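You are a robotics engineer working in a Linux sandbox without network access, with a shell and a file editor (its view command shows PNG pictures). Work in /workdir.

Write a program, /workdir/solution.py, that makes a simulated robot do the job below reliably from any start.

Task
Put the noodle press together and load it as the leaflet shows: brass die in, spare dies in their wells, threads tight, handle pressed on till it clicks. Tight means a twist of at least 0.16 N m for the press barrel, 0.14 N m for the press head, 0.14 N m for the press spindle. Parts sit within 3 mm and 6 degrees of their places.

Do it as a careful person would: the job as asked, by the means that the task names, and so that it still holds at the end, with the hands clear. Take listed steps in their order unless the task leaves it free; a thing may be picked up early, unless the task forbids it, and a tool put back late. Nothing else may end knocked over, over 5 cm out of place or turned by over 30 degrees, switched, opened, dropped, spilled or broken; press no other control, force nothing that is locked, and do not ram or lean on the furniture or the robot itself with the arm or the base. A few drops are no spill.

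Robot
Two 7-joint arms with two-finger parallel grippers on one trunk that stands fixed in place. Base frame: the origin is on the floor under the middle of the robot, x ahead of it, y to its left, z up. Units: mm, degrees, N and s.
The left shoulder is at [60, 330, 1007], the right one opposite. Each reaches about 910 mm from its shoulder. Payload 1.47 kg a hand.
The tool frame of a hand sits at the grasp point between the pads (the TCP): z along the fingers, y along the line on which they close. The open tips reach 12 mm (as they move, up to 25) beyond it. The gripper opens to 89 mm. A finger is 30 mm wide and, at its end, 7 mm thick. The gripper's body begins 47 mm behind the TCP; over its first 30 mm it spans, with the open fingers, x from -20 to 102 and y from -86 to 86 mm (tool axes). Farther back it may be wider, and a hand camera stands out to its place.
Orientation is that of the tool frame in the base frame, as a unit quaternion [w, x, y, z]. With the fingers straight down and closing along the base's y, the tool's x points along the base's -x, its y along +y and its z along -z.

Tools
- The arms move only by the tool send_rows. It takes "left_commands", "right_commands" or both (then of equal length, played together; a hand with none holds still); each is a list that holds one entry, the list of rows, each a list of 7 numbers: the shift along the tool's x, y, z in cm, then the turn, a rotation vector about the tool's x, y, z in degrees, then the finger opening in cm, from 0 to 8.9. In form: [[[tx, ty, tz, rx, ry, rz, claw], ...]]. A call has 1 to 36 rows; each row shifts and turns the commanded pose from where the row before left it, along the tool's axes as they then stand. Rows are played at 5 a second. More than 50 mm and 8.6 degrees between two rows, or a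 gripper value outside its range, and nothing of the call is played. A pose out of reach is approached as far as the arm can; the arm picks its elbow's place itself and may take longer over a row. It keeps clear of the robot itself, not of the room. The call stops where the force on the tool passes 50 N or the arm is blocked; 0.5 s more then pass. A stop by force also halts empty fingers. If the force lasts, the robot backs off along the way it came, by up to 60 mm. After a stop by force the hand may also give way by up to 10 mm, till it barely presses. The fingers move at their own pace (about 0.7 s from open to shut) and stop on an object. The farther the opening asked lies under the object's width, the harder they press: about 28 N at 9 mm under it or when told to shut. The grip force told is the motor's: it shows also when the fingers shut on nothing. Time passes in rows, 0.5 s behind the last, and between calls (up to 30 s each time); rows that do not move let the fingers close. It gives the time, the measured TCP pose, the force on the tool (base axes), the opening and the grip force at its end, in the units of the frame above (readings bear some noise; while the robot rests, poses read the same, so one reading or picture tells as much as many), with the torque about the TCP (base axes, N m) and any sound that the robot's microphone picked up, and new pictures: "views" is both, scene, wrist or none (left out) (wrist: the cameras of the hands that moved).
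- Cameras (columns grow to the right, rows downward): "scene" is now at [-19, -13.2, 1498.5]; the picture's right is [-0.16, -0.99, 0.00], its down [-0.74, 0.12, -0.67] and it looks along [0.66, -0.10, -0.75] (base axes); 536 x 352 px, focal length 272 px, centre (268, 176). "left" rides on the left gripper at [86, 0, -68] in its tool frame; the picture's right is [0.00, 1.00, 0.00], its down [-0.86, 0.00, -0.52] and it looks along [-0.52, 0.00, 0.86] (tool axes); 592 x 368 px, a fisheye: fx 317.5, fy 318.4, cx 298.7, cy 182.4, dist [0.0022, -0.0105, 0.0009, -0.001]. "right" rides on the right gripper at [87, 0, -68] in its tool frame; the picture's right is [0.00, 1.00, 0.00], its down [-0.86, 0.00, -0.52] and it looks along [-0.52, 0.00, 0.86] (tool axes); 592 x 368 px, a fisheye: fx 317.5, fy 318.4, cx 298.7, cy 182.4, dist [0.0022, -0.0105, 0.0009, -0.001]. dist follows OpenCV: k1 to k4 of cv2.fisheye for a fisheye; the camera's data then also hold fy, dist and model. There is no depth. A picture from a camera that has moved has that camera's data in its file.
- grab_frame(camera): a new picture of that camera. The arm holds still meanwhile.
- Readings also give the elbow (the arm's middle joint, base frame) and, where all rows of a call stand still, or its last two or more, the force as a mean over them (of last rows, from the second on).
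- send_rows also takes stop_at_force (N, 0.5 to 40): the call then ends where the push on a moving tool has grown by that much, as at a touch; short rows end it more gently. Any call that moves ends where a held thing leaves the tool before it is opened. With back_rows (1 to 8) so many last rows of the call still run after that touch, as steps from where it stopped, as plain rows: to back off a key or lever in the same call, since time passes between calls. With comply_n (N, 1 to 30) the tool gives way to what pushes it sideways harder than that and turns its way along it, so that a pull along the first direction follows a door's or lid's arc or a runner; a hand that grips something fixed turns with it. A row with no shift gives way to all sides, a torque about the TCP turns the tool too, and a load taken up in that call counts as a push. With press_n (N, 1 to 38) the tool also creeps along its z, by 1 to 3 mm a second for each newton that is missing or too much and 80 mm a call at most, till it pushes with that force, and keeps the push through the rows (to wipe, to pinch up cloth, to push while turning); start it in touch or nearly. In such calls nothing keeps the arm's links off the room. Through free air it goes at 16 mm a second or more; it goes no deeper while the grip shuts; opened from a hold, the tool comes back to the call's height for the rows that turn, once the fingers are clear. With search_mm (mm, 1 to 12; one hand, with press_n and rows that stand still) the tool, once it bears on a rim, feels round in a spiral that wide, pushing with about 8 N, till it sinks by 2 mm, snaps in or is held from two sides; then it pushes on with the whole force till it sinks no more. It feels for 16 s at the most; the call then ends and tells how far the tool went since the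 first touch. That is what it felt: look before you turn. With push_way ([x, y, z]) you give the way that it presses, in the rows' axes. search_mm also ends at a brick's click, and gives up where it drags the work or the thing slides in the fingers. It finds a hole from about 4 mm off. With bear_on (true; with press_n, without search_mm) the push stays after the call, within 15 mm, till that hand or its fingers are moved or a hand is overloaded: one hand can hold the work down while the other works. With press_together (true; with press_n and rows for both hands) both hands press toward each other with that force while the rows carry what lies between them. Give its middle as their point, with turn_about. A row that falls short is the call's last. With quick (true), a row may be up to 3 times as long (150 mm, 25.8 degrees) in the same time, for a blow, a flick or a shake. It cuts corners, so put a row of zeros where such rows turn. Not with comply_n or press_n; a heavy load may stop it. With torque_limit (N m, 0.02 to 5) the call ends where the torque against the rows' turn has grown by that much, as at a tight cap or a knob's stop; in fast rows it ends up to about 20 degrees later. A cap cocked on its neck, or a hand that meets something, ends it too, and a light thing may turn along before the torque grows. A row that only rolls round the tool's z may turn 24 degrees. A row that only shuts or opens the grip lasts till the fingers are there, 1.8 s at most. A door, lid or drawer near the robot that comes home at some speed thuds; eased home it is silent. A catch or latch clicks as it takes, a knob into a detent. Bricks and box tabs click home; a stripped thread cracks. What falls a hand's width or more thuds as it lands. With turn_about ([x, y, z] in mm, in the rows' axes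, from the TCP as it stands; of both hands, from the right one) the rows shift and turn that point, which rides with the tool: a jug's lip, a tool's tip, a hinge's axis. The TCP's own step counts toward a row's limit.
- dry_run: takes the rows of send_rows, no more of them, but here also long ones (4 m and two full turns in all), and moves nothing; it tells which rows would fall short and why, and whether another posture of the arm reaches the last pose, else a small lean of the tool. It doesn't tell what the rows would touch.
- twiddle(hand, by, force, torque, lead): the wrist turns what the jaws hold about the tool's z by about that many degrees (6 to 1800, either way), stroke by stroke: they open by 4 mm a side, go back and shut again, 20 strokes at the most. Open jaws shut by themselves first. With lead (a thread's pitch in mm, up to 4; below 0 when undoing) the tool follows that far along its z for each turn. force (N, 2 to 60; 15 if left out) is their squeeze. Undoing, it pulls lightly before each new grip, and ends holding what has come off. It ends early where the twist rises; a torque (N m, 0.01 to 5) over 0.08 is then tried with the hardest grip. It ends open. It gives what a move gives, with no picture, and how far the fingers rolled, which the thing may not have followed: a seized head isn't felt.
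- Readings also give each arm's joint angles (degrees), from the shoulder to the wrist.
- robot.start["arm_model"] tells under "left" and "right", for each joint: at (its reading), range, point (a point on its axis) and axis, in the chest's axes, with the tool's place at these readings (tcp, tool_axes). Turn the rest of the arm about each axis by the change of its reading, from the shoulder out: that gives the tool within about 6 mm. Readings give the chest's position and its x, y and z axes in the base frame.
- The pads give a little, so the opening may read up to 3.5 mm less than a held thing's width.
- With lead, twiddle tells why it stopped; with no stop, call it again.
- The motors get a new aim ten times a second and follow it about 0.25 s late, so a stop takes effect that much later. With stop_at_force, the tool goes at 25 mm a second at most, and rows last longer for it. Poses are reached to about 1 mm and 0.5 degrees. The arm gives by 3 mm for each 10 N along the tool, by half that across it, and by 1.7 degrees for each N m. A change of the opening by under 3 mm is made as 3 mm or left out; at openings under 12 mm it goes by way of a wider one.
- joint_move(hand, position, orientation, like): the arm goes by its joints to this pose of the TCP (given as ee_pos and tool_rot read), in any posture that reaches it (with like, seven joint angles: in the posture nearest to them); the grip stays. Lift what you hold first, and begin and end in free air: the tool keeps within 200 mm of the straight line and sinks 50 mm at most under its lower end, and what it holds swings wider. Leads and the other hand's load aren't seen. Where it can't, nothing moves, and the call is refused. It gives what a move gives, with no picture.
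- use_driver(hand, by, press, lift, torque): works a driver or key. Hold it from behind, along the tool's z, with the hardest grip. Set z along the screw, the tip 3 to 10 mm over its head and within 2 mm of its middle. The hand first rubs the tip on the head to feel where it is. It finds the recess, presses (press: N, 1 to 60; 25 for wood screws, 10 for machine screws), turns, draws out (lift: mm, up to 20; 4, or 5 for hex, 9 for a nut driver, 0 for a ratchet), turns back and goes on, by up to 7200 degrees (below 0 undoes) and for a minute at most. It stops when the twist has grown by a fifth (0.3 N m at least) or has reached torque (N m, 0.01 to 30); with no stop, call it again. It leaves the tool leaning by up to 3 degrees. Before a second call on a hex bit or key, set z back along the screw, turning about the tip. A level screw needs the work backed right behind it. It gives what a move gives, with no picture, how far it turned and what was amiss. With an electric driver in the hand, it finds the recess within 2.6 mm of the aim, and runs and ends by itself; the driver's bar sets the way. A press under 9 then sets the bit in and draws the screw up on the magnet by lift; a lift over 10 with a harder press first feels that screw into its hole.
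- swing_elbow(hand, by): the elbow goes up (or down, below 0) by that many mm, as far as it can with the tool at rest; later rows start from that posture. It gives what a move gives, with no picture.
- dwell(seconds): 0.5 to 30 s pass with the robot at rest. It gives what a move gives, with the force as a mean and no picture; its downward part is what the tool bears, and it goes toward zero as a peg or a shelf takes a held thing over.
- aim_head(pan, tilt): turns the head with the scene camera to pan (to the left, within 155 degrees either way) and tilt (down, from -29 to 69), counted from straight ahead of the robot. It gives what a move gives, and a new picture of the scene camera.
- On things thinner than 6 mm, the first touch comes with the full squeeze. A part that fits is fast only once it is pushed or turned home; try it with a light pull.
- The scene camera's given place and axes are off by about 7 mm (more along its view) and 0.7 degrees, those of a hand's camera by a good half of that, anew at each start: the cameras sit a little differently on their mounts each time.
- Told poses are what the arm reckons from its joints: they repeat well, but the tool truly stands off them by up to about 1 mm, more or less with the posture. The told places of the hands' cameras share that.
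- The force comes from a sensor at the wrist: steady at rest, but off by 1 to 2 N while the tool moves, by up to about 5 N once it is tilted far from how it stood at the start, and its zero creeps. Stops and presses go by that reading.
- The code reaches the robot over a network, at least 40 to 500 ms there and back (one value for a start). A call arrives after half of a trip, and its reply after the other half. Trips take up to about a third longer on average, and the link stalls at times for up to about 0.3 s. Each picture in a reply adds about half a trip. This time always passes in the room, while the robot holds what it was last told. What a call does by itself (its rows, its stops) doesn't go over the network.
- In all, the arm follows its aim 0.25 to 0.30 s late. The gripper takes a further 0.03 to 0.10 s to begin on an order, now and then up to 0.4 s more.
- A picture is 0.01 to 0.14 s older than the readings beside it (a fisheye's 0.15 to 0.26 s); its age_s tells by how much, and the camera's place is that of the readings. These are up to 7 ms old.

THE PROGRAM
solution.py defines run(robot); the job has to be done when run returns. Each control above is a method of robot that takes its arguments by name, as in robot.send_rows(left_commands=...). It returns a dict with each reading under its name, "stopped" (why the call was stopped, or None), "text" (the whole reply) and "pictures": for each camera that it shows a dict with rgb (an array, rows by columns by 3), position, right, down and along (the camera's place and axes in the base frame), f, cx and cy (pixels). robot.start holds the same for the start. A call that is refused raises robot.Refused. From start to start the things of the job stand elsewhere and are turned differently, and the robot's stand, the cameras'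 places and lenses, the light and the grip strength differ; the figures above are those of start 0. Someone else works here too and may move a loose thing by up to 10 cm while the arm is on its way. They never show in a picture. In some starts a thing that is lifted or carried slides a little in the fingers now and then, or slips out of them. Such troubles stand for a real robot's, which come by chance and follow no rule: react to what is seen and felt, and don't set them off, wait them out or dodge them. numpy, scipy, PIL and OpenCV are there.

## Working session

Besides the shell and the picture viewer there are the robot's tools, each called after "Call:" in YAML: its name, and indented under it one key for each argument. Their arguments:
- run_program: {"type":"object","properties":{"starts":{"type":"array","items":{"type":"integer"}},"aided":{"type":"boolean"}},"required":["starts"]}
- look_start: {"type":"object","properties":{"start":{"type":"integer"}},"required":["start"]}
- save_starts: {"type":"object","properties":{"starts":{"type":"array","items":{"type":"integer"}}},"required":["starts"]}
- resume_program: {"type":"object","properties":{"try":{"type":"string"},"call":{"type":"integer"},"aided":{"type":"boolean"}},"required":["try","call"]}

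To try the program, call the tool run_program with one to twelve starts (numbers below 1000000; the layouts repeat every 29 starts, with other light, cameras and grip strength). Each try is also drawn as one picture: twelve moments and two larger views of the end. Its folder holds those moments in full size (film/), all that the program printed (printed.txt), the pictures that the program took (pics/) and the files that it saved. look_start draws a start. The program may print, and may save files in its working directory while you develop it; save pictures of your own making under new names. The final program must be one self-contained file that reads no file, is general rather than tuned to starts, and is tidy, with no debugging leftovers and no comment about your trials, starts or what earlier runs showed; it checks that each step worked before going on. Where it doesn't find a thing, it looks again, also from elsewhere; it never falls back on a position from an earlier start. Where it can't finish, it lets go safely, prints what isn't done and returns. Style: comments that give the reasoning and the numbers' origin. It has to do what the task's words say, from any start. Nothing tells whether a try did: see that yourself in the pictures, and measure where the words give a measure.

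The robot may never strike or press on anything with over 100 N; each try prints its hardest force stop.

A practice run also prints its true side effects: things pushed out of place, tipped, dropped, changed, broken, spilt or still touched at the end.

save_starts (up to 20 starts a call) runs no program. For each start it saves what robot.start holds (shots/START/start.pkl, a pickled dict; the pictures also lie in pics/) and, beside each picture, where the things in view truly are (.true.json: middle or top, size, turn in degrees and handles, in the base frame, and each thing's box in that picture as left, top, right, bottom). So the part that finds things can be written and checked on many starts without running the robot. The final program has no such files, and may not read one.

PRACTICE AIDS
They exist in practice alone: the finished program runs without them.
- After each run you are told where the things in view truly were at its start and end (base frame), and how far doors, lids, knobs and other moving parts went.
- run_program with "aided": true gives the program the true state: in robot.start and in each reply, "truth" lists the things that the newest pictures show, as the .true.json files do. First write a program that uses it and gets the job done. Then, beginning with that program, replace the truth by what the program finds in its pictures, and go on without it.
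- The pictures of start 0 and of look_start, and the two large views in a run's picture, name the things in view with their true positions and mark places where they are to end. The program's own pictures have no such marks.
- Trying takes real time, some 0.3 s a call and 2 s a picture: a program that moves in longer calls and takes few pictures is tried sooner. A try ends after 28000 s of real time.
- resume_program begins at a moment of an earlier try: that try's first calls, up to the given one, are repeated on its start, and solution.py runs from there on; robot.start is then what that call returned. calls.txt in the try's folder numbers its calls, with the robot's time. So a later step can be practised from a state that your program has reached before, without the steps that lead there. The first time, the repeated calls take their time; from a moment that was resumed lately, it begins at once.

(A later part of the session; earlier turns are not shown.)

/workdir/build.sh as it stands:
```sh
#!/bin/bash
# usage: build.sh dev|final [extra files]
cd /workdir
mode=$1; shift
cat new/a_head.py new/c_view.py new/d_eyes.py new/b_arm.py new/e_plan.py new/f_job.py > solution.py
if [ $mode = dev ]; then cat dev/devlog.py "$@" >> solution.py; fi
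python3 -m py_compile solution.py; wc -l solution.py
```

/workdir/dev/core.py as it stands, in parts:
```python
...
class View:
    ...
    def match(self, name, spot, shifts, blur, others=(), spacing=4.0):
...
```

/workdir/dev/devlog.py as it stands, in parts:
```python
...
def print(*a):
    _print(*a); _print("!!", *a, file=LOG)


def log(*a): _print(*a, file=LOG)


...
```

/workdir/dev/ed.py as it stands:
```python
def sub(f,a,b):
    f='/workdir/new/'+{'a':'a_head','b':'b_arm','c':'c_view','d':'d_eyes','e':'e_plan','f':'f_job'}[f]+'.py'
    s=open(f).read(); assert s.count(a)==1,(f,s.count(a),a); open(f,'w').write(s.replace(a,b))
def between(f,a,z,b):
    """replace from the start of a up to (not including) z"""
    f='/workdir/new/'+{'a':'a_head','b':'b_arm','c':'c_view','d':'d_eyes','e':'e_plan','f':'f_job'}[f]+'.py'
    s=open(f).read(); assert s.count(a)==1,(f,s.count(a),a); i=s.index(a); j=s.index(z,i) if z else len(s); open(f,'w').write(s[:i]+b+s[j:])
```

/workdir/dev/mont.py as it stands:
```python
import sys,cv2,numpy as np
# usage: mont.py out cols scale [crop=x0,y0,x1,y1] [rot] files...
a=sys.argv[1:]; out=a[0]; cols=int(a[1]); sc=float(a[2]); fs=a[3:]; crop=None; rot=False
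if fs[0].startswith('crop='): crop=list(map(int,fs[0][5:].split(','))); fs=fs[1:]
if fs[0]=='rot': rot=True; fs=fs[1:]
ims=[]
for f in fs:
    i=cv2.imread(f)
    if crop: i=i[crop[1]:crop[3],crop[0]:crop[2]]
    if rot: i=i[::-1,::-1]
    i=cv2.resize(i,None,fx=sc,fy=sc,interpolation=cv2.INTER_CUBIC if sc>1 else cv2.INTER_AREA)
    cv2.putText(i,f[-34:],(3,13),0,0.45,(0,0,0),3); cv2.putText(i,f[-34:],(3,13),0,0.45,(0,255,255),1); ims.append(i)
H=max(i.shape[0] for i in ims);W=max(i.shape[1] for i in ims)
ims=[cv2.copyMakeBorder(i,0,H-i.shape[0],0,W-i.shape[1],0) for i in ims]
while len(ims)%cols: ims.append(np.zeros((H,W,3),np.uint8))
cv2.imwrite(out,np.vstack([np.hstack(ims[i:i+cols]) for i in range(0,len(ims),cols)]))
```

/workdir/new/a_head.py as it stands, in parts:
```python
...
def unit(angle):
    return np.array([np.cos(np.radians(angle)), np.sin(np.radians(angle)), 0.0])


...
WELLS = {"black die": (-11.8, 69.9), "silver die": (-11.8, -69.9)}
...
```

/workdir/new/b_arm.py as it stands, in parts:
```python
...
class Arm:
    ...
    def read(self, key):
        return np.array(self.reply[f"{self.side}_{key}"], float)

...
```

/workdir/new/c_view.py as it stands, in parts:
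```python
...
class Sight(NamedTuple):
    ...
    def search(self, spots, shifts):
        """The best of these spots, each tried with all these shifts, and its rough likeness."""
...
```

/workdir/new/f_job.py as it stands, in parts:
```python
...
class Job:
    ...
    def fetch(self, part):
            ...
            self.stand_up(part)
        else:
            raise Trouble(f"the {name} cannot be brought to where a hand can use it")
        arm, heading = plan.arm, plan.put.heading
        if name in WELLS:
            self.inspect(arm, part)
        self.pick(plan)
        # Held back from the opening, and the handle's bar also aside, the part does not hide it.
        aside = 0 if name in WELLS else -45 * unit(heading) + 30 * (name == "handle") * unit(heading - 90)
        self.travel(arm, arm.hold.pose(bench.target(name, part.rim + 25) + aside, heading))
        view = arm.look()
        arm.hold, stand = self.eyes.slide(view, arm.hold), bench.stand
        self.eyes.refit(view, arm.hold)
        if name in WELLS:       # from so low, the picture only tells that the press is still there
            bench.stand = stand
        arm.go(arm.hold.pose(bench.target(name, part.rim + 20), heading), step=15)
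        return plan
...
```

View /tmp/m.png

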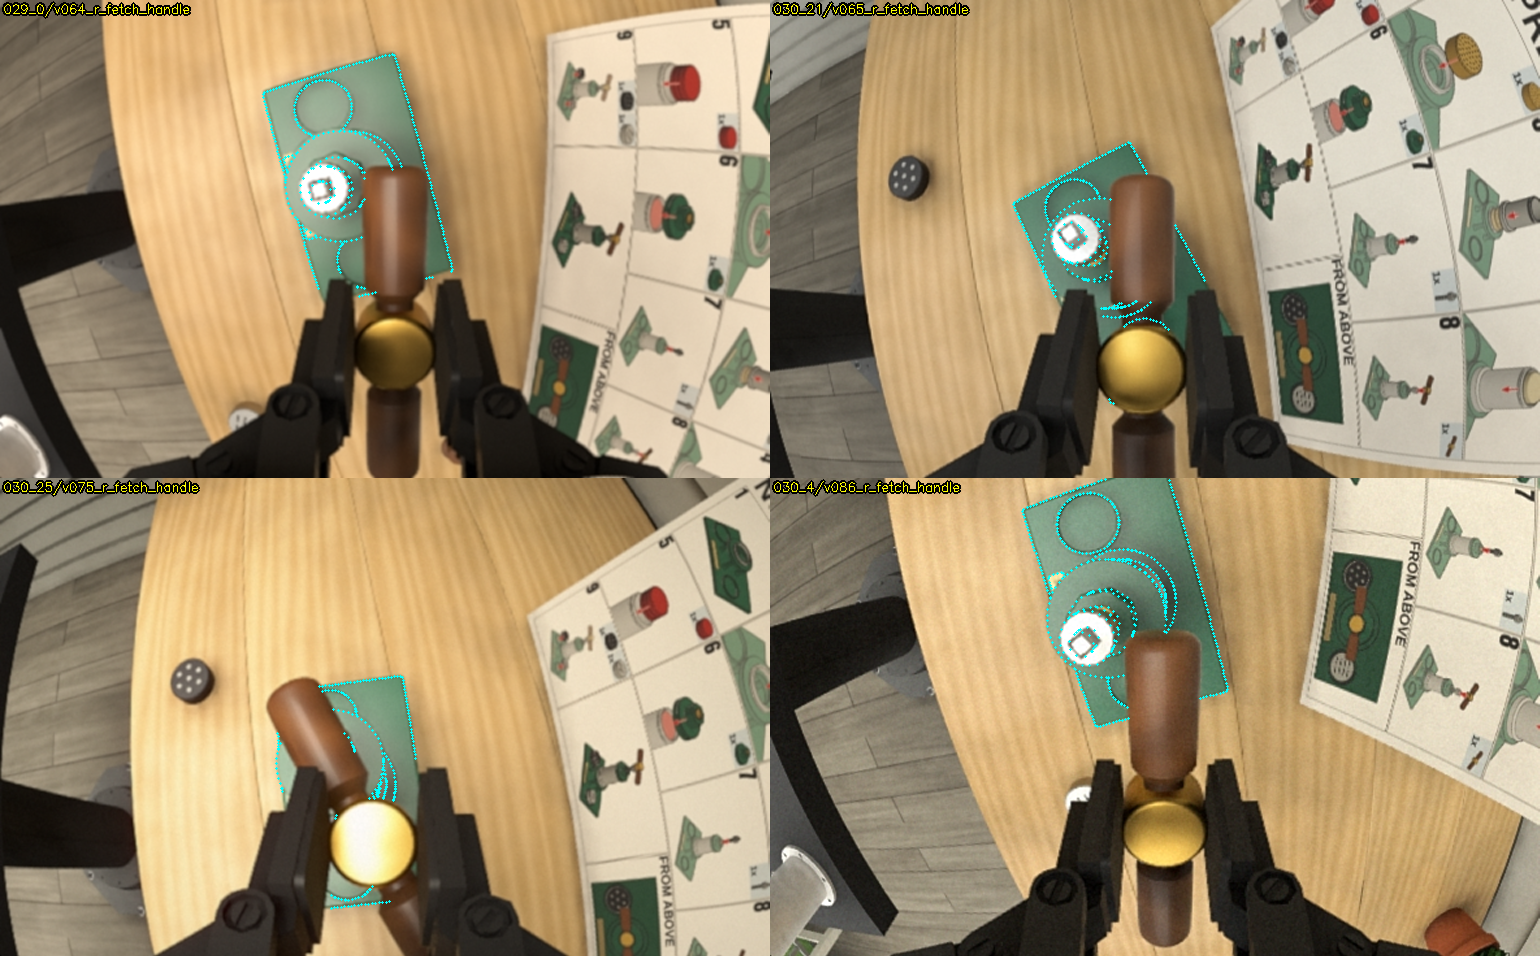

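```bash
cd /workdir; python3 - <<'E'
exec(open('dev/ed.py').read())
sub('f','''        aside = 0 if name in WELLS else -45 * unit(heading) + 30 * (name == "handle") * unit(heading - 90)''','''        aside = -45 * (name not in WELLS) * unit(heading)
        aside += 35 * (name == "handle") * unit(heading + (90 if arm.hold.skew > 5 else -90))''')
E
./build.sh dev; cat > dev/sum.py <<'E'
import sys,re,collections,glob,numpy as np
D=collections.defaultdict(list)
for f in sum([sorted(glob.glob(f'/workdir/runs/{a}*/log.txt')) for a in sys.argv[1:]],[]):
    L=open(f).read().split('\n'); r=f.split('/')[-2]
    print(r,[re.sub(r' \[.*','',l[15:]) for l in L if l.startswith('* tighten')],'snaps',sum('snap' in l for l in L),'lowers',sum(l.startswith(' lower') and 'force' in l for l in L), [l.split()[-1] for l in L if re.search('crack|thud',l)])
    for l in L:
        m=re.match(r'\* (v\d+)_\w_(\S+) (\w+) lk(\S+) .*?err\[(.*?)\]',l)
        if m and float(m[4])>.12: D[m[3],m[2]].append([float(m[4]),*map(float,m[5].split()),r[9:]+'/'+m[1]])
for k in sorted(D):
    n=[d[-1] for d in D[k]]; a=np.array([d[:-1] for d in D[k]]); xy=np.hypot(a[:,1],a[:,2])
    if a[:,0].min()<.42 or xy.max()>2 or np.abs(a[:,3]).max()>2: print(*k,len(a),'lk min %.2f'%a[:,0].min(),n[a[:,0].argmin()],'xy max %.1f'%xy.max(),n[xy.argmax()],'z %.1f'%np.abs(a[:,3]).max(),n[np.abs(a[:,3]).argmax()])
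E
```

```text
1730 solution.py
```

Call:
run_program:
  starts: [1,2,3,5,6,7,8,9]
  aided: true

```text
start 1: the program ran to its end; ended at 991 s after 457 calls; force stops 0; side effects: none; picture: runs/031_start1/film.png
truly, at the start (base frame, mm): noodle press stand middle [688.0, -41.0, 765.0], turned -82.0 degrees; brass die middle [604.0, 120.0, 744.0], turned -111.0 degrees; dough roll middle [525.0, -131.0, 757.0], turned -84.0 degrees; press piston middle [562.0, -334.0, 747.0], turned -106.0 degrees; silver die middle [661.0, -283.0, 744.0], turned -95.0 degrees; black die middle [602.0, 209.0, 744.0], turned -116.0 degrees; press barrel middle [885.0, 219.0, 780.0], turned -95.0 degrees; press head middle [723.0, 154.0, 751.0], turned -121.0 degrees; press spindle middle [765.0, -365.0, 773.0], turned -90.0 degrees; press handle middle [737.0, -276.0, 745.0], turned -105.0 degrees
truly, at the end (base frame, mm): noodle press stand middle [688.0, -41.0, 765.0], turned -82.0 degrees; silver die middle [686.0, -112.0, 757.0], turned -75.0 degrees; black die middle [666.0, 27.0, 757.0], turned -128.0 degrees; press barrel middle [688.0, -41.0, 833.0], turned -50.0 degrees; press head middle [688.0, -41.0, 885.0], turned -83.0 degrees; press spindle middle [688.0, -41.0, 911.0], turned -20.0 degrees; press handle middle [688.0, -41.0, 947.0], turned -112.0 degrees
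Trouble: the spindle is not in the right hand.
The press is assembled and loaded.

start 2: the program ran to its end; ended at 1215 s after 538 calls; force stops 0; side effects: none; picture: runs/031_start2/film.png
truly, at the start (base frame, mm): noodle press stand middle [692.0, -53.0, 765.0], turned -83.0 degrees; brass die middle [666.0, 118.0, 744.0], turned -74.0 degrees; dough roll middle [527.0, -101.0, 757.0], turned -109.0 degrees; press piston middle [670.0, -399.0, 747.0], turned -117.0 degrees; silver die middle [603.0, -268.0, 744.0], turned -91.0 degrees; black die middle [650.0, 194.0, 744.0], turned -103.0 degrees; press barrel middle [781.0, 245.0, 780.0], turned -114.0 degrees; press head middle [761.0, 123.0, 751.0], turned -94.0 degrees; press spindle middle [765.0, -365.0, 773.0], turned -90.0 degrees; press handle middle [690.0, -250.0, 745.0], turned -95.0 degrees
truly, at the end (base frame, mm): noodle press stand middle [690.0, -54.0, 765.0], turned -85.0 degrees; silver die middle [684.0, -126.0, 757.0], turned -77.0 degrees; black die middle [671.0, 15.0, 757.0], turned -118.0 degrees; press barrel middle [690.0, -54.0, 833.0], turned -81.0 degrees; press head middle [690.0, -54.0, 885.0], turned -62.0 degrees; press spindle middle [690.0, -54.0, 911.0], turned -142.0 degrees; press handle middle [690.0, -54.0, 947.0], turned -148.0 degrees
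The press is assembled and loaded.

start 3: the program ran to its end; ended at 876 s after 454 calls; force stops 0; side effects: none; picture: runs/031_start3/film.png
truly, at the start (base frame, mm): noodle press stand middle [692.0, -50.0, 765.0], turned -95.0 degrees; brass die middle [558.0, -23.0, 744.0], turned -116.0 degrees; dough roll middle [618.0, -224.0, 757.0], turned -86.0 degrees; press piston middle [565.0, -372.0, 747.0], turned -110.0 degrees; silver die middle [617.0, -293.0, 744.0], turned -93.0 degrees; black die middle [593.0, 134.0, 744.0], turned -66.0 degrees; press barrel middle [709.0, 243.0, 780.0], turned -62.0 degrees; press head middle [827.0, 137.0, 751.0], turned -78.0 degrees; press spindle middle [765.0, -365.0, 773.0], turned -90.0 degrees; press handle middle [699.0, -264.0, 745.0], turned -86.0 degrees
truly, at the end (base frame, mm): noodle press stand middle [693.0, -50.0, 765.0], turned -95.0 degrees; silver die middle [675.0, -119.0, 757.0], turned -79.0 degrees; black die middle [687.0, 22.0, 757.0], turned -72.0 degrees; press barrel middle [693.0, -50.0, 833.0], turned -27.0 degrees; press head middle [693.0, -50.0, 886.0], turned -43.0 degrees; press spindle middle [693.0, -50.0, 911.0], turned -116.0 degrees; press handle middle [693.0, -50.0, 947.0], turned -122.0 degrees
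The press is assembled and loaded.

start 5: the program ran to its end; ended at 979 s after 476 calls; force stops 0; side effects: none; picture: runs/031_start5/film.png
truly, at the start (base frame, mm): noodle press stand middle [722.0, -51.0, 765.0], turned -81.0 degrees; brass die middle [535.0, 28.0, 744.0], turned -96.0 degrees; dough roll middle [585.0, -188.0, 757.0], turned -99.0 degrees; press piston middle [664.0, -419.0, 747.0], turned -87.0 degrees; silver die middle [555.0, -259.0, 744.0], turned -65.0 degrees; black die middle [547.0, 170.0, 744.0], turned -90.0 degrees; press barrel middle [831.0, 278.0, 780.0], turned -65.0 degrees; press head middle [751.0, 161.0, 751.0], turned -74.0 degrees; press spindle middle [765.0, -365.0, 773.0], turned -90.0 degrees; press handle middle [697.0, -266.0, 745.0], turned -96.0 degrees
truly, at the end (base frame, mm): noodle press stand middle [722.0, -52.0, 765.0], turned -81.0 degrees; silver die middle [721.0, -124.0, 757.0], turned -57.0 degrees; black die middle [701.0, 16.0, 757.0], turned -103.0 degrees; press barrel middle [722.0, -52.0, 833.0], turned -46.0 degrees; press head middle [722.0, -52.0, 885.0], turned -48.0 degrees; press spindle middle [722.0, -52.0, 911.0], turned -111.0 degrees; press handle middle [722.0, -52.0, 947.0], turned -111.0 degrees
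The press is assembled and loaded.

start 6: the program ran to its end; ended at 910 s after 492 calls; force stops 0; side effects: none; picture: runs/031_start6/film.png
truly, at the start (base frame, mm): noodle press stand middle [742.0, -47.0, 765.0], turned -90.0 degrees; brass die middle [614.0, -14.0, 744.0], turned -107.0 degrees; dough roll middle [633.0, -160.0, 757.0], turned -97.0 degrees; press piston middle [546.0, -247.0, 747.0], turned -91.0 degrees; silver die middle [696.0, -338.0, 744.0], turned -86.0 degrees; black die middle [613.0, 127.0, 744.0], turned -85.0 degrees; press barrel middle [660.0, 287.0, 780.0], turned -81.0 degrees; press head middle [758.0, 161.0, 751.0], turned -74.0 degrees; press spindle middle [765.0, -365.0, 773.0], turned -90.0 degrees; press handle middle [705.0, -238.0, 745.0], turned -83.0 degrees
truly, at the end (base frame, mm): noodle press stand middle [742.0, -47.0, 765.0], turned -90.0 degrees; silver die middle [729.0, -118.0, 757.0], turned -67.0 degrees; black die middle [730.0, 24.0, 757.0], turned -85.0 degrees; press barrel middle [742.0, -47.0, 833.0], turned -65.0 degrees; press head middle [742.0, -47.0, 885.0], turned -54.0 degrees; press spindle middle [742.0, -47.0, 911.0], turned -77.0 degrees; press handle middle [742.0, -47.0, 947.0], turned -165.0 degrees
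The press is assembled and loaded.

start 7: the program ran to its end; ended at 947 s after 540 calls; force stops 0; side effects: none; picture: runs/031_start7/film.png
truly, at the start (base frame, mm): noodle press stand middle [732.0, -53.0, 765.0], turned -77.0 degrees; brass die middle [549.0, 37.0, 744.0], turned -76.0 degrees; dough roll middle [574.0, -150.0, 757.0], turned -114.0 degrees; press piston middle [661.0, -423.0, 747.0], turned -100.0 degrees; silver die middle [601.0, -256.0, 744.0], turned -69.0 degrees; black die middle [594.0, 162.0, 744.0], turned -104.0 degrees; press barrel middle [687.0, 292.0, 780.0], turned -62.0 degrees; press head middle [715.0, 180.0, 751.0], turned -71.0 degrees; press spindle middle [765.0, -365.0, 773.0], turned -90.0 degrees; press handle middle [750.0, -275.0, 745.0], turned -62.0 degrees
truly, at the end (base frame, mm): noodle press stand middle [732.0, -53.0, 765.0], turned -77.0 degrees; silver die middle [736.0, -125.0, 757.0], turned -56.0 degrees; black die middle [704.0, 13.0, 757.0], turned -111.0 degrees; press barrel middle [732.0, -53.0, 833.0], turned -43.0 degrees; press head middle [732.0, -53.0, 885.0], turned -46.0 degrees; press spindle middle [732.0, -53.0, 911.0], turned -79.0 degrees; press handle middle [732.0, -53.0, 947.0], turned 14.0 degrees
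Trouble: the brass die is no longer where it was.
The press is assembled and loaded.

start 8: the program ran to its end; ended at 1202 s after 649 calls; force stops 0; side effects: none; picture: runs/031_start8/film.png
truly, at the start (base frame, mm): noodle press stand middle [724.0, -65.0, 765.0], turned -93.0 degrees; brass die middle [560.0, 32.0, 744.0], turned -109.0 degrees; dough roll middle [553.0, -118.0, 757.0], turned -96.0 degrees; press piston middle [619.0, -399.0, 747.0], turned -95.0 degrees; silver die middle [590.0, -217.0, 744.0], turned -124.0 degrees; black die middle [561.0, 146.0, 744.0], turned -126.0 degrees; press barrel middle [783.0, 230.0, 780.0], turned -110.0 degrees; press head middle [721.0, 135.0, 751.0], turned -81.0 degrees; press spindle middle [765.0, -365.0, 773.0], turned -90.0 degrees; press handle middle [719.0, -284.0, 745.0], turned -93.0 degrees
truly, at the end (base frame, mm): noodle press stand middle [781.0, -95.0, 765.0], turned -94.0 degrees; silver die middle [763.0, -165.0, 757.0], turned -118.0 degrees; black die middle [774.0, -24.0, 757.0], turned -130.0 degrees; press barrel middle [781.0, -95.0, 833.0], turned -84.0 degrees; press head middle [781.0, -95.0, 885.0], turned -53.0 degrees; press spindle middle [781.0, -95.0, 911.0], turned -83.0 degrees; press handle middle [790.0, -221.0, 745.0], turned -17.0 degrees
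Trouble: the stand is no longer where it was.
Trouble: the dough is not in the right hand.
Trouble: the handle is not in the right hand.
Trouble: the handle is not in the right hand.
Trouble: the handle is not in the right hand.
Trouble: the handle is not to be seen.
Trouble: the handle is not to be seen.
Trouble: the handle is not to be seen.
Trouble: the handle is not to be seen.
Trouble: the handle is not to be seen.
Not done: handle.

start 9: the program ran to its end; ended at 906 s after 494 calls; force stops 0; side effects: none; picture: runs/031_start9/film.png
truly, at the start (base frame, mm): noodle press stand middle [726.0, -50.0, 765.0], turned -81.0 degrees; brass die middle [564.0, 46.0, 744.0], turned -73.0 degrees; dough roll middle [534.0, -157.0, 757.0], turned -85.0 degrees; press piston middle [656.0, -429.0, 747.0], turned -75.0 degrees; silver die middle [630.0, -265.0, 744.0], turned -125.0 degrees; black die middle [623.0, 239.0, 744.0], turned -105.0 degrees; press barrel middle [733.0, 232.0, 780.0], turned -63.0 degrees; press head middle [758.0, 126.0, 751.0], turned -78.0 degrees; press spindle middle [765.0, -365.0, 773.0], turned -90.0 degrees; press handle middle [754.0, -271.0, 745.0], turned -69.0 degrees
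truly, at the end (base frame, mm): noodle press stand middle [726.0, -50.0, 765.0], turned -81.0 degrees; silver die middle [725.0, -122.0, 757.0], turned -116.0 degrees; black die middle [703.0, 19.0, 757.0], turned -127.0 degrees; press barrel middle [726.0, -50.0, 833.0], turned -37.0 degrees; press head middle [726.0, -50.0, 885.0], turned -48.0 degrees; press spindle middle [726.0, -50.0, 911.0], turned -101.0 degrees; press handle middle [726.0, -50.0, 947.0], turned 78.0 degrees
The press is assembled and loaded.
```

```bash
cd /workdir; python3 dev/sum.py 031; cd runs; awk '/plan handle/{p=1} p' 031_start8/log.txt | grep -v "^     [^h]" | grep -v "turn<key" | cut -c1-165 | head -90
```

```text
031_start1 ['0.00 barrel 0.261', '-0.01 head 0.229', '-0.02 spindle 0.291', '-0.02 spindle 0.291'] snaps 1 lowers 8 []
031_start2 ['-0.01 barrel 0.301', '-0.05 head 0.241', '-0.01 spindle 0.214', '-0.03 spindle 0.239'] snaps 1 lowers 12 []
031_start3 ['0.00 barrel 0.260', '-0.01 head 0.257', '0.01 spindle 0.220', '0.02 spindle 0.229'] snaps 1 lowers 7 []
031_start5 ['-0.01 barrel 0.292', '-0.00 head 0.242', '0.00 spindle 0.238', '-0.02 spindle 0.238'] snaps 1 lowers 6 []
031_start6 ['-0.01 barrel 0.303', '-0.00 head 0.264', '-0.02 spindle 0.242', '0.00 spindle 0.242'] snaps 1 lowers 6 []
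031_start7 ['-0.01 barrel 0.262', '0.03 head 0.241', '-0.00 spindle 0.141', '0.01 spindle 0.230', '0.01 spindle 0.230'] snaps 1 lowers 6 []
031_start8 ['0.04 barrel 0.262', '0.02 head 0.230', '0.01 spindle 0.235'] snaps 0 lowers 5 []
031_start9 ['0.01 barrel 0.261', '0.03 head 0.222', '0.10 head 0.281', '-0.02 spindle 0.230', '0.05 spindle 0.230'] snaps 1 lowers 7 []
locate pick_black_die 24 lk min 0.49 8/v139 xy max 2.6 8/v137 z 0.6 3/v056
locate pick_dough 24 lk min 0.25 3/v033 xy max 2.6 2/v033 z 0.6 3/v031
locate pick_handle 30 lk min 0.49 9/v053 xy max 2.3 5/v051 z 0.6 3/v051
locate pick_piston 24 lk min 0.57 2/v038 xy max 2.0 2/v036 z 0.6 3/v036
locate pick_silver_die 24 lk min 0.45 3/v064 xy max 3.3 2/v063 z 0.6 3/v062
refit fetch_piston 8 lk min 0.59 1/v039 xy max 2.1 5/v039 z 0.6 3/v039
refit fetch_silver_die 8 lk min 0.46 8/v146 xy max 3.4 2/v065 z 0.6 3/v065
refit fetch_spindle 8 lk min 0.55 1/v060 xy max 2.2 2/v049 z 0.6 3/v049
slide fetch_dough 8 lk min 0.18 3/v034 xy max 1.6 3/v034 z 2.2 1/v034
slide fetch_handle 7 lk min 0.32 2/v054 xy max 2.0 2/v054 z 1.5 7/v064
slide fetch_silver_die 8 lk min 0.61 9/v065 xy max 4.1 2/v065 z 0.6 3/v065
slide fetch_spindle 8 lk min 0.36 8/v069 xy max 1.6 2/v049 z 1.7 8/v069
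* plan handle right lean37 tilt0 take0 foot[-16.5   0.0  27.8] put[780.2 -98.7 969.7] h73 l37 sw110 real970
   TRUTH MOVED spindle [781.0, -95.0, 930.0] [781.0, -95.0, 911.0] 0
* v071_r_pick_handle locate lk0.54 err[-0.3 -0.1 -0.5] tilt 0/0 way 87/-93.0
* v072_r_pick_handle locate lk0.57 err[-0.4  0.2 -0.5] tilt 0/0 way 88/-93.0
 pick<fetch t857 r n1 h88 l37 d[ 0.1 -0.4 -0.4] F[ 0.3  0.2 -0.4] Tz0.03 g45.6/0  
 pick<fetch t859 r n5 h88 l37 d[-0.0  0.2 -0.0] F[ 0.1  0.0 -0.4] Tz0.02 g45.6/0  
 pick<fetch t861 r n0 h88 l37 d[0.0 0.0 0.3] F[ 0.1 -0.0 -0.4] Tz0.01 g25.9/27  
* v073_r_pick_handle locate lk0.56 err[-0.5  0.2 -0.5] tilt 0/0 way 88/-92.0
!! Trouble: the handle is not in the right hand.
 free_hand t864 r n0 h88 l37 d[ 0.0  0.0 -0.1] F[ 0.2  0.1 -0.6] Tz0.02 g12.0/0  
 free_hand t866 r n5 h88 l37 d[ 0.0 -0.2 -0.0] F[ 0.0  0.2 -0.6] Tz0.01 g12.0/0  
   TRUTH MOVED handle [719.0, -284.0, 745.0] [732.0, -289.0, 745.0] 0
* v081_l_survey_ survey stand [782.4 -95.4 734.5] err[ 1.4 -0.4 -0.5] leaflet [871.0  51.0 734.5]
     holder [ 765.6 -365.4  734.5] t0 
     handle [ 732.6 -288.6  734.5] t0 err[ 0.6  0.4 -0.5] tilt 0/0 way -263/-83.0 [6s]
* plan handle right lean37 tilt0 take0 foot[-16.5   0.0  27.8] put[781.4 -98.8 969.7] h73 l37 sw110 real1007
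* v082_r_pick_handle locate lk0.53 err[-0.1  0.4 -0.5] tilt 0/0 way -263/-83.0
* v083_r_pick_handle locate lk0.56 err[-0.3  0.7 -0.5] tilt 0/0 way -263/-83.0
 pick<fetch t908 r n1 h96 l37 d[-0.2  0.2  0.2] F[ 0.3  0.1 -0.5] Tz0.05 g46.1/0  
 pick<fetch t910 r n5 h96 l37 d[ 0.1 -0.3  0.3] F[ 0.5  0.1 -0.2] Tz0.06 g46.1/0  
 pick<fetch t911 r n0 h96 l37 d[-0.1 -0.1 -0.2] F[ 0.4  0.0 -0.3] Tz0.06 g25.9/27  
* v084_r_pick_handle locate lk0.54 err[-0.1 -0.3 -0.5] tilt 0/0 way -263/-83.0
 pick<fetch t913 r n3 h96 l37 d[0.1 0.1 0.1] F[ 0.3  0.1 -1.2] Tz0.03 g25.9/27 foot22.1  
!! Trouble: the handle is not in the right hand.
 free_hand t916 r n0 h87 l37 d[0.1 0.4 0.5] F[ 0.3  0.2 -0.2] Tz0.03 g12.0/0  
 free_hand t918 r n5 h87 l37 d[-0.5 -0.2 -0.2] F[ 0.1  0.0 -0.6] Tz0.02 g12.0/0  
   TRUTH MOVED handle [732.0, -289.0, 745.0] [774.0, -267.0, 745.0] 180
* v092_l_survey_ survey stand [782.5 -95.6 734.5] err[ 1.5 -0.6 -0.5] leaflet [868.0  42.0 734.5]
     holder [ 765.5 -365.6  734.5] t0 
     handle [ 774.4 -266.9  734.5] t0 err[ 0.4  0.1 -0.5] tilt 0/180 way -258/-78.0 [6s]
* plan handle right lean40 tilt0 take200 foot[-16.9   0.0  27.5] put[ 781.1 -100.1  969.5] h73 l40 sw110 real1053
* v093_r_pick_handle locate lk0.61 err[-0.4  0.0 -0.5] tilt 0/180 way -258/-78.0
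* v094_r_pick_handle locate lk0.58 err[-0.2 -0.1 -0.5] tilt 0/180 way -258/-78.0
 pick<fetch t958 r n1 h-58 l40 d[-0.3 -0.3  0.1] F[-0.5 -0.5 -1.1] Tz0.08 g63.6/0  
 pick<fetch t960 r n5 h-58 l40 d[-0.1 -0.4 -0.1] F[-0.7 -0.4 -1.0] Tz0.08 g63.6/0  
 pick<fetch t962 r n0 h-58 l40 d[0.1 0.2 0.3] F[-0.7 -0.5 -1.0] Tz0.08 g25.9/28  
* v095_r_pick_handle locate lk0.54 err[ 0.8 -0.2 -0.5] tilt 0/180 way -258/-78.0
 pick<fetch t964 r n3 h-58 l40 d[ 0.2  0.1 -0.5] F[-0.6 -0.6 -2.0] Tz0.10 g25.9/28 foot21.5  
!! Trouble: the handle is not in the right hand.
 free_hand t968 r n0 h-3 l40 d[ 0.2  0.0 -0.4] F[-0.6 -0.1 -0.6] Tz0.02 g12.0/0  
 free_hand t970 r n5 h-2 l40 d[-0.0  0.1  1.0] F[-0.6 -0.1 -0.4] Tz0.02 g12.0/0  
   TRUTH MOVED handle [773.0, -267.0, 745.0] [790.0, -221.0, 745.0] 180
* v103_l_survey_ survey stand [782.3 -95.5 734.5] err[ 1.3 -0.5 -0.5] leaflet [871.0  60.0 734.5]
     holder [ 765.5 -365.5  734.5] t0 
!! Trouble: the handle is not to be seen.
 free_hand t998 l n0 h0 l50 d[-0.1  0.0  0.1] F[-0.9  0.0 -0.8] Tz0.02 g71.5/0  
 free_hand t1000 l n5 h0 l50 d[-0.4 -0.4  0.3] F[-0.7  0.0 -0.8] Tz0.00 g71.5/0  
* v111_r_survey_ survey stand [782.2 -95.4 734.5] err[ 1.2 -0.4 -0.5] leaflet [871.0  51.0 734.5]
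     holder [ 765.3 -365.5  734.5] t0 
!! Trouble: the handle is not to be seen.
 free_hand t1026 r n0 h0 l50 d[-0.1 -0.3 -0.1] F[-0.4 -0.0 -0.5] Tz0.02 g72.5/0  
 free_hand t1028 r n5 h0 l50 d[ 0.0 -0.1  0.1] F[-0.4 -0.1 -0.9] Tz0.02 g72.5/0  
* v119_l_survey_ survey stand [782.3 -95.5 734.5] err[ 1.3 -0.5 -0.5] leaflet [868.0  48.0 734.5]
     holder [ 765.3 -365.4  734.5] t0 
!! Trouble: the handle is not to be seen.
 free_hand t1055 l n0 h0 l50 d[ 0.0 -0.1  0.1] F[-0.8 -0.1 -0.7] Tz-0.01 g71.5/0  
 free_hand t1057 l n5 h-0 l50 d[-0.3 -0.3 -0.4] F[-0.8 -0.2 -0.5] Tz0.02 g71.5/0  
* v127_r_survey_ survey stand [782.2 -95.4 734.5] err[ 1.2 -0.4 -0.5] leaflet [871.0  60.0 734.5]
     holder [ 765.4 -365.3  734.5] t0 
!! Trouble: the handle is not to be seen.
 free_hand t1083 r n0 h0 l50 d[ 0.1 -0.2  0.0] F[-0.5  0.0 -0.7] Tz0.02 g71.3/0  
 free_hand t1086 r n5 h0 l50 d[-0.1 -0.8 -0.0] F[-0.5  0.2 -0.7] Tz-0.01 g71.5/0  
* v135_l_survey_ survey stand [782.2 -95.5 734.5] err[ 1.2 -0.5 -0.5] leaflet [871.0  51.0 734.5]
     holder [ 765.4 -365.4  734.5] t0 
!! Trouble: the handle is not to be seen.
* plan black die left lean-31 tilt0 take120 foot[16.1  0.0 27.8] put[775.7 -24.5 779.7] h115 l-31 sw0 real1214
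* v136_l_regard_black_die refit lk0.61 err[ 0.5 -0.8 -0.5]
* v137_l_pick_black_die locate lk0.82 err[ 1.3 -2.2 -0.5]
* v138_l_pick_black_die locate lk0.79 err[ 1.1 -1.7 -0.5]
 pick<fetch t1124 l n1 h120 l-31 d[-0.0 -0.8  0.0] F[-0.4 -0.2 -0.6] Tz0.06 g62.4/0  
 pick<fetch t1126 l n4 h120 l-31 d[ 0.0  0.9 -0.3] F[-0.3 -0.4 -0.6] Tz0.05 g62.4/0  
 pick<fetch t1127 l n1 h120 l-31 d[-0.0 -0.5  0.7] F[-0.4 -0.2 -0.6] Tz0.04 g62.4/0  
 pick<fetch t1128 l n1 h120 l-31 d[ 0.0 -0.5 -0.4] F[-0.3 -0.1 -0.4] Tz0.03 g62.4/0  
 pick<fetch t1130 l n0 h120 l-31 d[ 0.0 -0.5 -0.3] F[-0.3 -0.1 -0.3] Tz0.03 g46.1/28  
* v139_l_pick_black_die locate lk0.49 err[ 1.1 -1.6 -0.5]
 pick<fetch t1132 l n3 h120 l-31 d[-0.4  1.2 -0.2] F[-0.4 -0.3 -0.8] Tz0.04 g46.1/28 foot21.8  
* v140_l_fetch_black_die slide lk0.48 by[0.0 0.0 0.0] err[ 0.6 -1.8 -0.7]
* v140_l_fetch_black_die refit lk0.50 err[ 0.7 -1.1 -0.5]
 fetch<set_in t1138 l n1 h115 l-31 d[0.2 0.3 0.5] F[-0.5 -0.4 -1.1] Tz0.07 g46.1/28 foot37.0  
 lower<set_in t1140 l n2 h116 l-31 d[-0.5  0.2  0.0] F[-0.2 -0.5 -0.9] Tz0.03 g46.1/28 foot21.5  
 lower<set_in t1141 l n1 h116 l-31 d[ 0.8  0.2 -0.2] F[-0.2 -0.3 -0.8] Tz0.03 g46.1/28 foot21.3  
 lower<set_in t1142 l n1 h115 l-31 d[-0.3 -0.8 -0.3] F[-0.3 -0.2 -0.8] Tz0.04 g46.1/28 foot21.2  
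 lower<set_in t1144 l n8 h115 l-31 d[0.0 0.0 0.0] F[-0.4 -0.4 -0.1] Tz0.06 g46.1/28 foot14.6  the force on the tool changed by as much as was a 
 let_go<set_in t1146 l n0 h115 l-31 d[ 0.0 -0.1  0.0] F[-0.4 -0.3 -0.6] Tz0.05 g57.6/0 foot14.6  
 let_go<set_in t1148 l n3 h115 l-31 d[ 0.1 -0.1  0.1] F[-0.3 -0.3 -0.5] Tz0.03 g57.6/0  
* v141_l_regard_black_die refit lk0.62 err[ 0.4 -0.5 -0.5]
* v141_l_regard_black_die seated True lk0.78 true [774.0, -24.0, 757.0] 0 stand [781.0, -95.0, 765.0]
* plan silver die right lean-19 tilt0 take250 foot[11.4  0.0 29.1] put[ 764.7 -163.0  778.8] h-104 l-19 sw0 real1250
* v142_r_regard_silver_die refit lk0.61 err[ 0.3 -0.6 -0.5]
* v143_r_pick_silver_die locate lk0.62 err[ 0.7  0.0 -0.5]
```

```bash
cd /workdir/runs; grep -H "plan handle" 03[01]*/log.txt | cut -c1-130; grep -B3 "Trouble: the dough\|Trouble: the spindle" 031_start{8,1}/log.txt | cut -c1-170; python3 ../dev/mont.py /tmp/m.png 3 1.0 031_start8/v07[3]*.png 031_start8/v084*.png 031_start8/v09[45]*.png 031_start8/v099*.png  031_start8/v107*.png 031_start8/v108*.png 031_start8/v109*.png 031_start8/v110*.png
```

```text
030_start21/log.txt:* plan handle right lean40 tilt0 take180 foot[-16.9   0.0  27.5] put[764.5 -52.2 969.6] h77 l40 sw110 real841
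030_start25/log.txt:* plan handle right lean49 tilt0 take-40 foot[-17.5   0.0  26.9] put[708.5 -56.4 968.5] h78 l49 sw110 real807
030_start4/log.txt:* plan handle right lean10 tilt0 take180 foot[-5.2  0.0 29.7] put[691.3 -53.9 968.3] h79 l10 sw110 real943
031_start1/log.txt:* plan handle right lean13 tilt0 take0 foot[-8.2  0.0 29.6] put[688.3 -40.1 968.7] h80 l13 sw110 real930
031_start2/log.txt:* plan handle right lean10 tilt0 take0 foot[-5.2  0.0 29.7] put[691.5 -52.0 968.0] h79 l10 sw110 real1231
031_start3/log.txt:* plan handle right lean13 tilt0 take0 foot[-8.2  0.0 29.6] put[693.4 -49.6 969.3] h79 l13 sw110 real874
031_start5/log.txt:* plan handle right lean22 tilt0 take0 foot[-11.2   0.0  29.6] put[720.9 -53.0 969.4] h78 l22 sw110 real966
031_start6/log.txt:* plan handle right lean31 tilt0 take0 foot[-15.2   0.0  28.4] put[740.7 -48.0 970.1] h78 l31 sw110 real906
031_start7/log.txt:* plan handle right lean25 tilt0 take180 foot[-12.7   0.0  29.4] put[731.9 -54.9 970.2] h77 l25 sw110 real929
031_start8/log.txt:* plan handle right lean37 tilt0 take0 foot[-16.5   0.0  27.8] put[780.2 -98.7 969.7] h73 l37 sw110 real970
031_start8/log.txt:* plan handle right lean37 tilt0 take0 foot[-16.5   0.0  27.8] put[781.4 -98.8 969.7] h73 l37 sw110 real1007
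031_start8/log.txt:* plan handle right lean40 tilt0 take200 foot[-16.9   0.0  27.5] put[ 781.1 -100.1  969.5] h73 l40 sw110 real10
031_start9/log.txt:* plan handle right lean22 tilt0 take180 foot[-11.2   0.0  29.6] put[725.3 -50.9 969.2] h78 l22 sw110 real848
031_start8/log.txt- pick<fetch t340 r n3 h20 l19 d[-0.2 -0.2 -0.9] F[-0.2 -0.6 -1.0] Tz0.03 g37.7/4 foot21.1  
031_start8/log.txt-* v046_r_fetch_dough slide lk0.27 by[0.0 0.0 0.0] err[ 0.1 -0.5 -0.9]
031_start8/log.txt-* v046_r_fetch_dough refit lk0.64 err[ 0.4 -0.9 -0.5]
031_start8/log.txt:!! Trouble: the dough is not in the right hand.
--
031_start1/log.txt- pick<fetch t510 r n9 h10 l10 d[-0.1  0.2 -0.3] F[-0.5 -0.3  0.2] Tz0.00 g38.0/0  
031_start1/log.txt- pick<fetch t512 r n0 h10 l10 d[0.0 0.1 0.2] F[-0.4 -0.2  0.4] Tz0.00 g21.5/28  
031_start1/log.txt-* v048_r_pick_spindle locate lk0.51 err[ 0.2 -0.2 -0.0]
031_start1/log.txt:!! Trouble: the spindle is not in the right hand.
```

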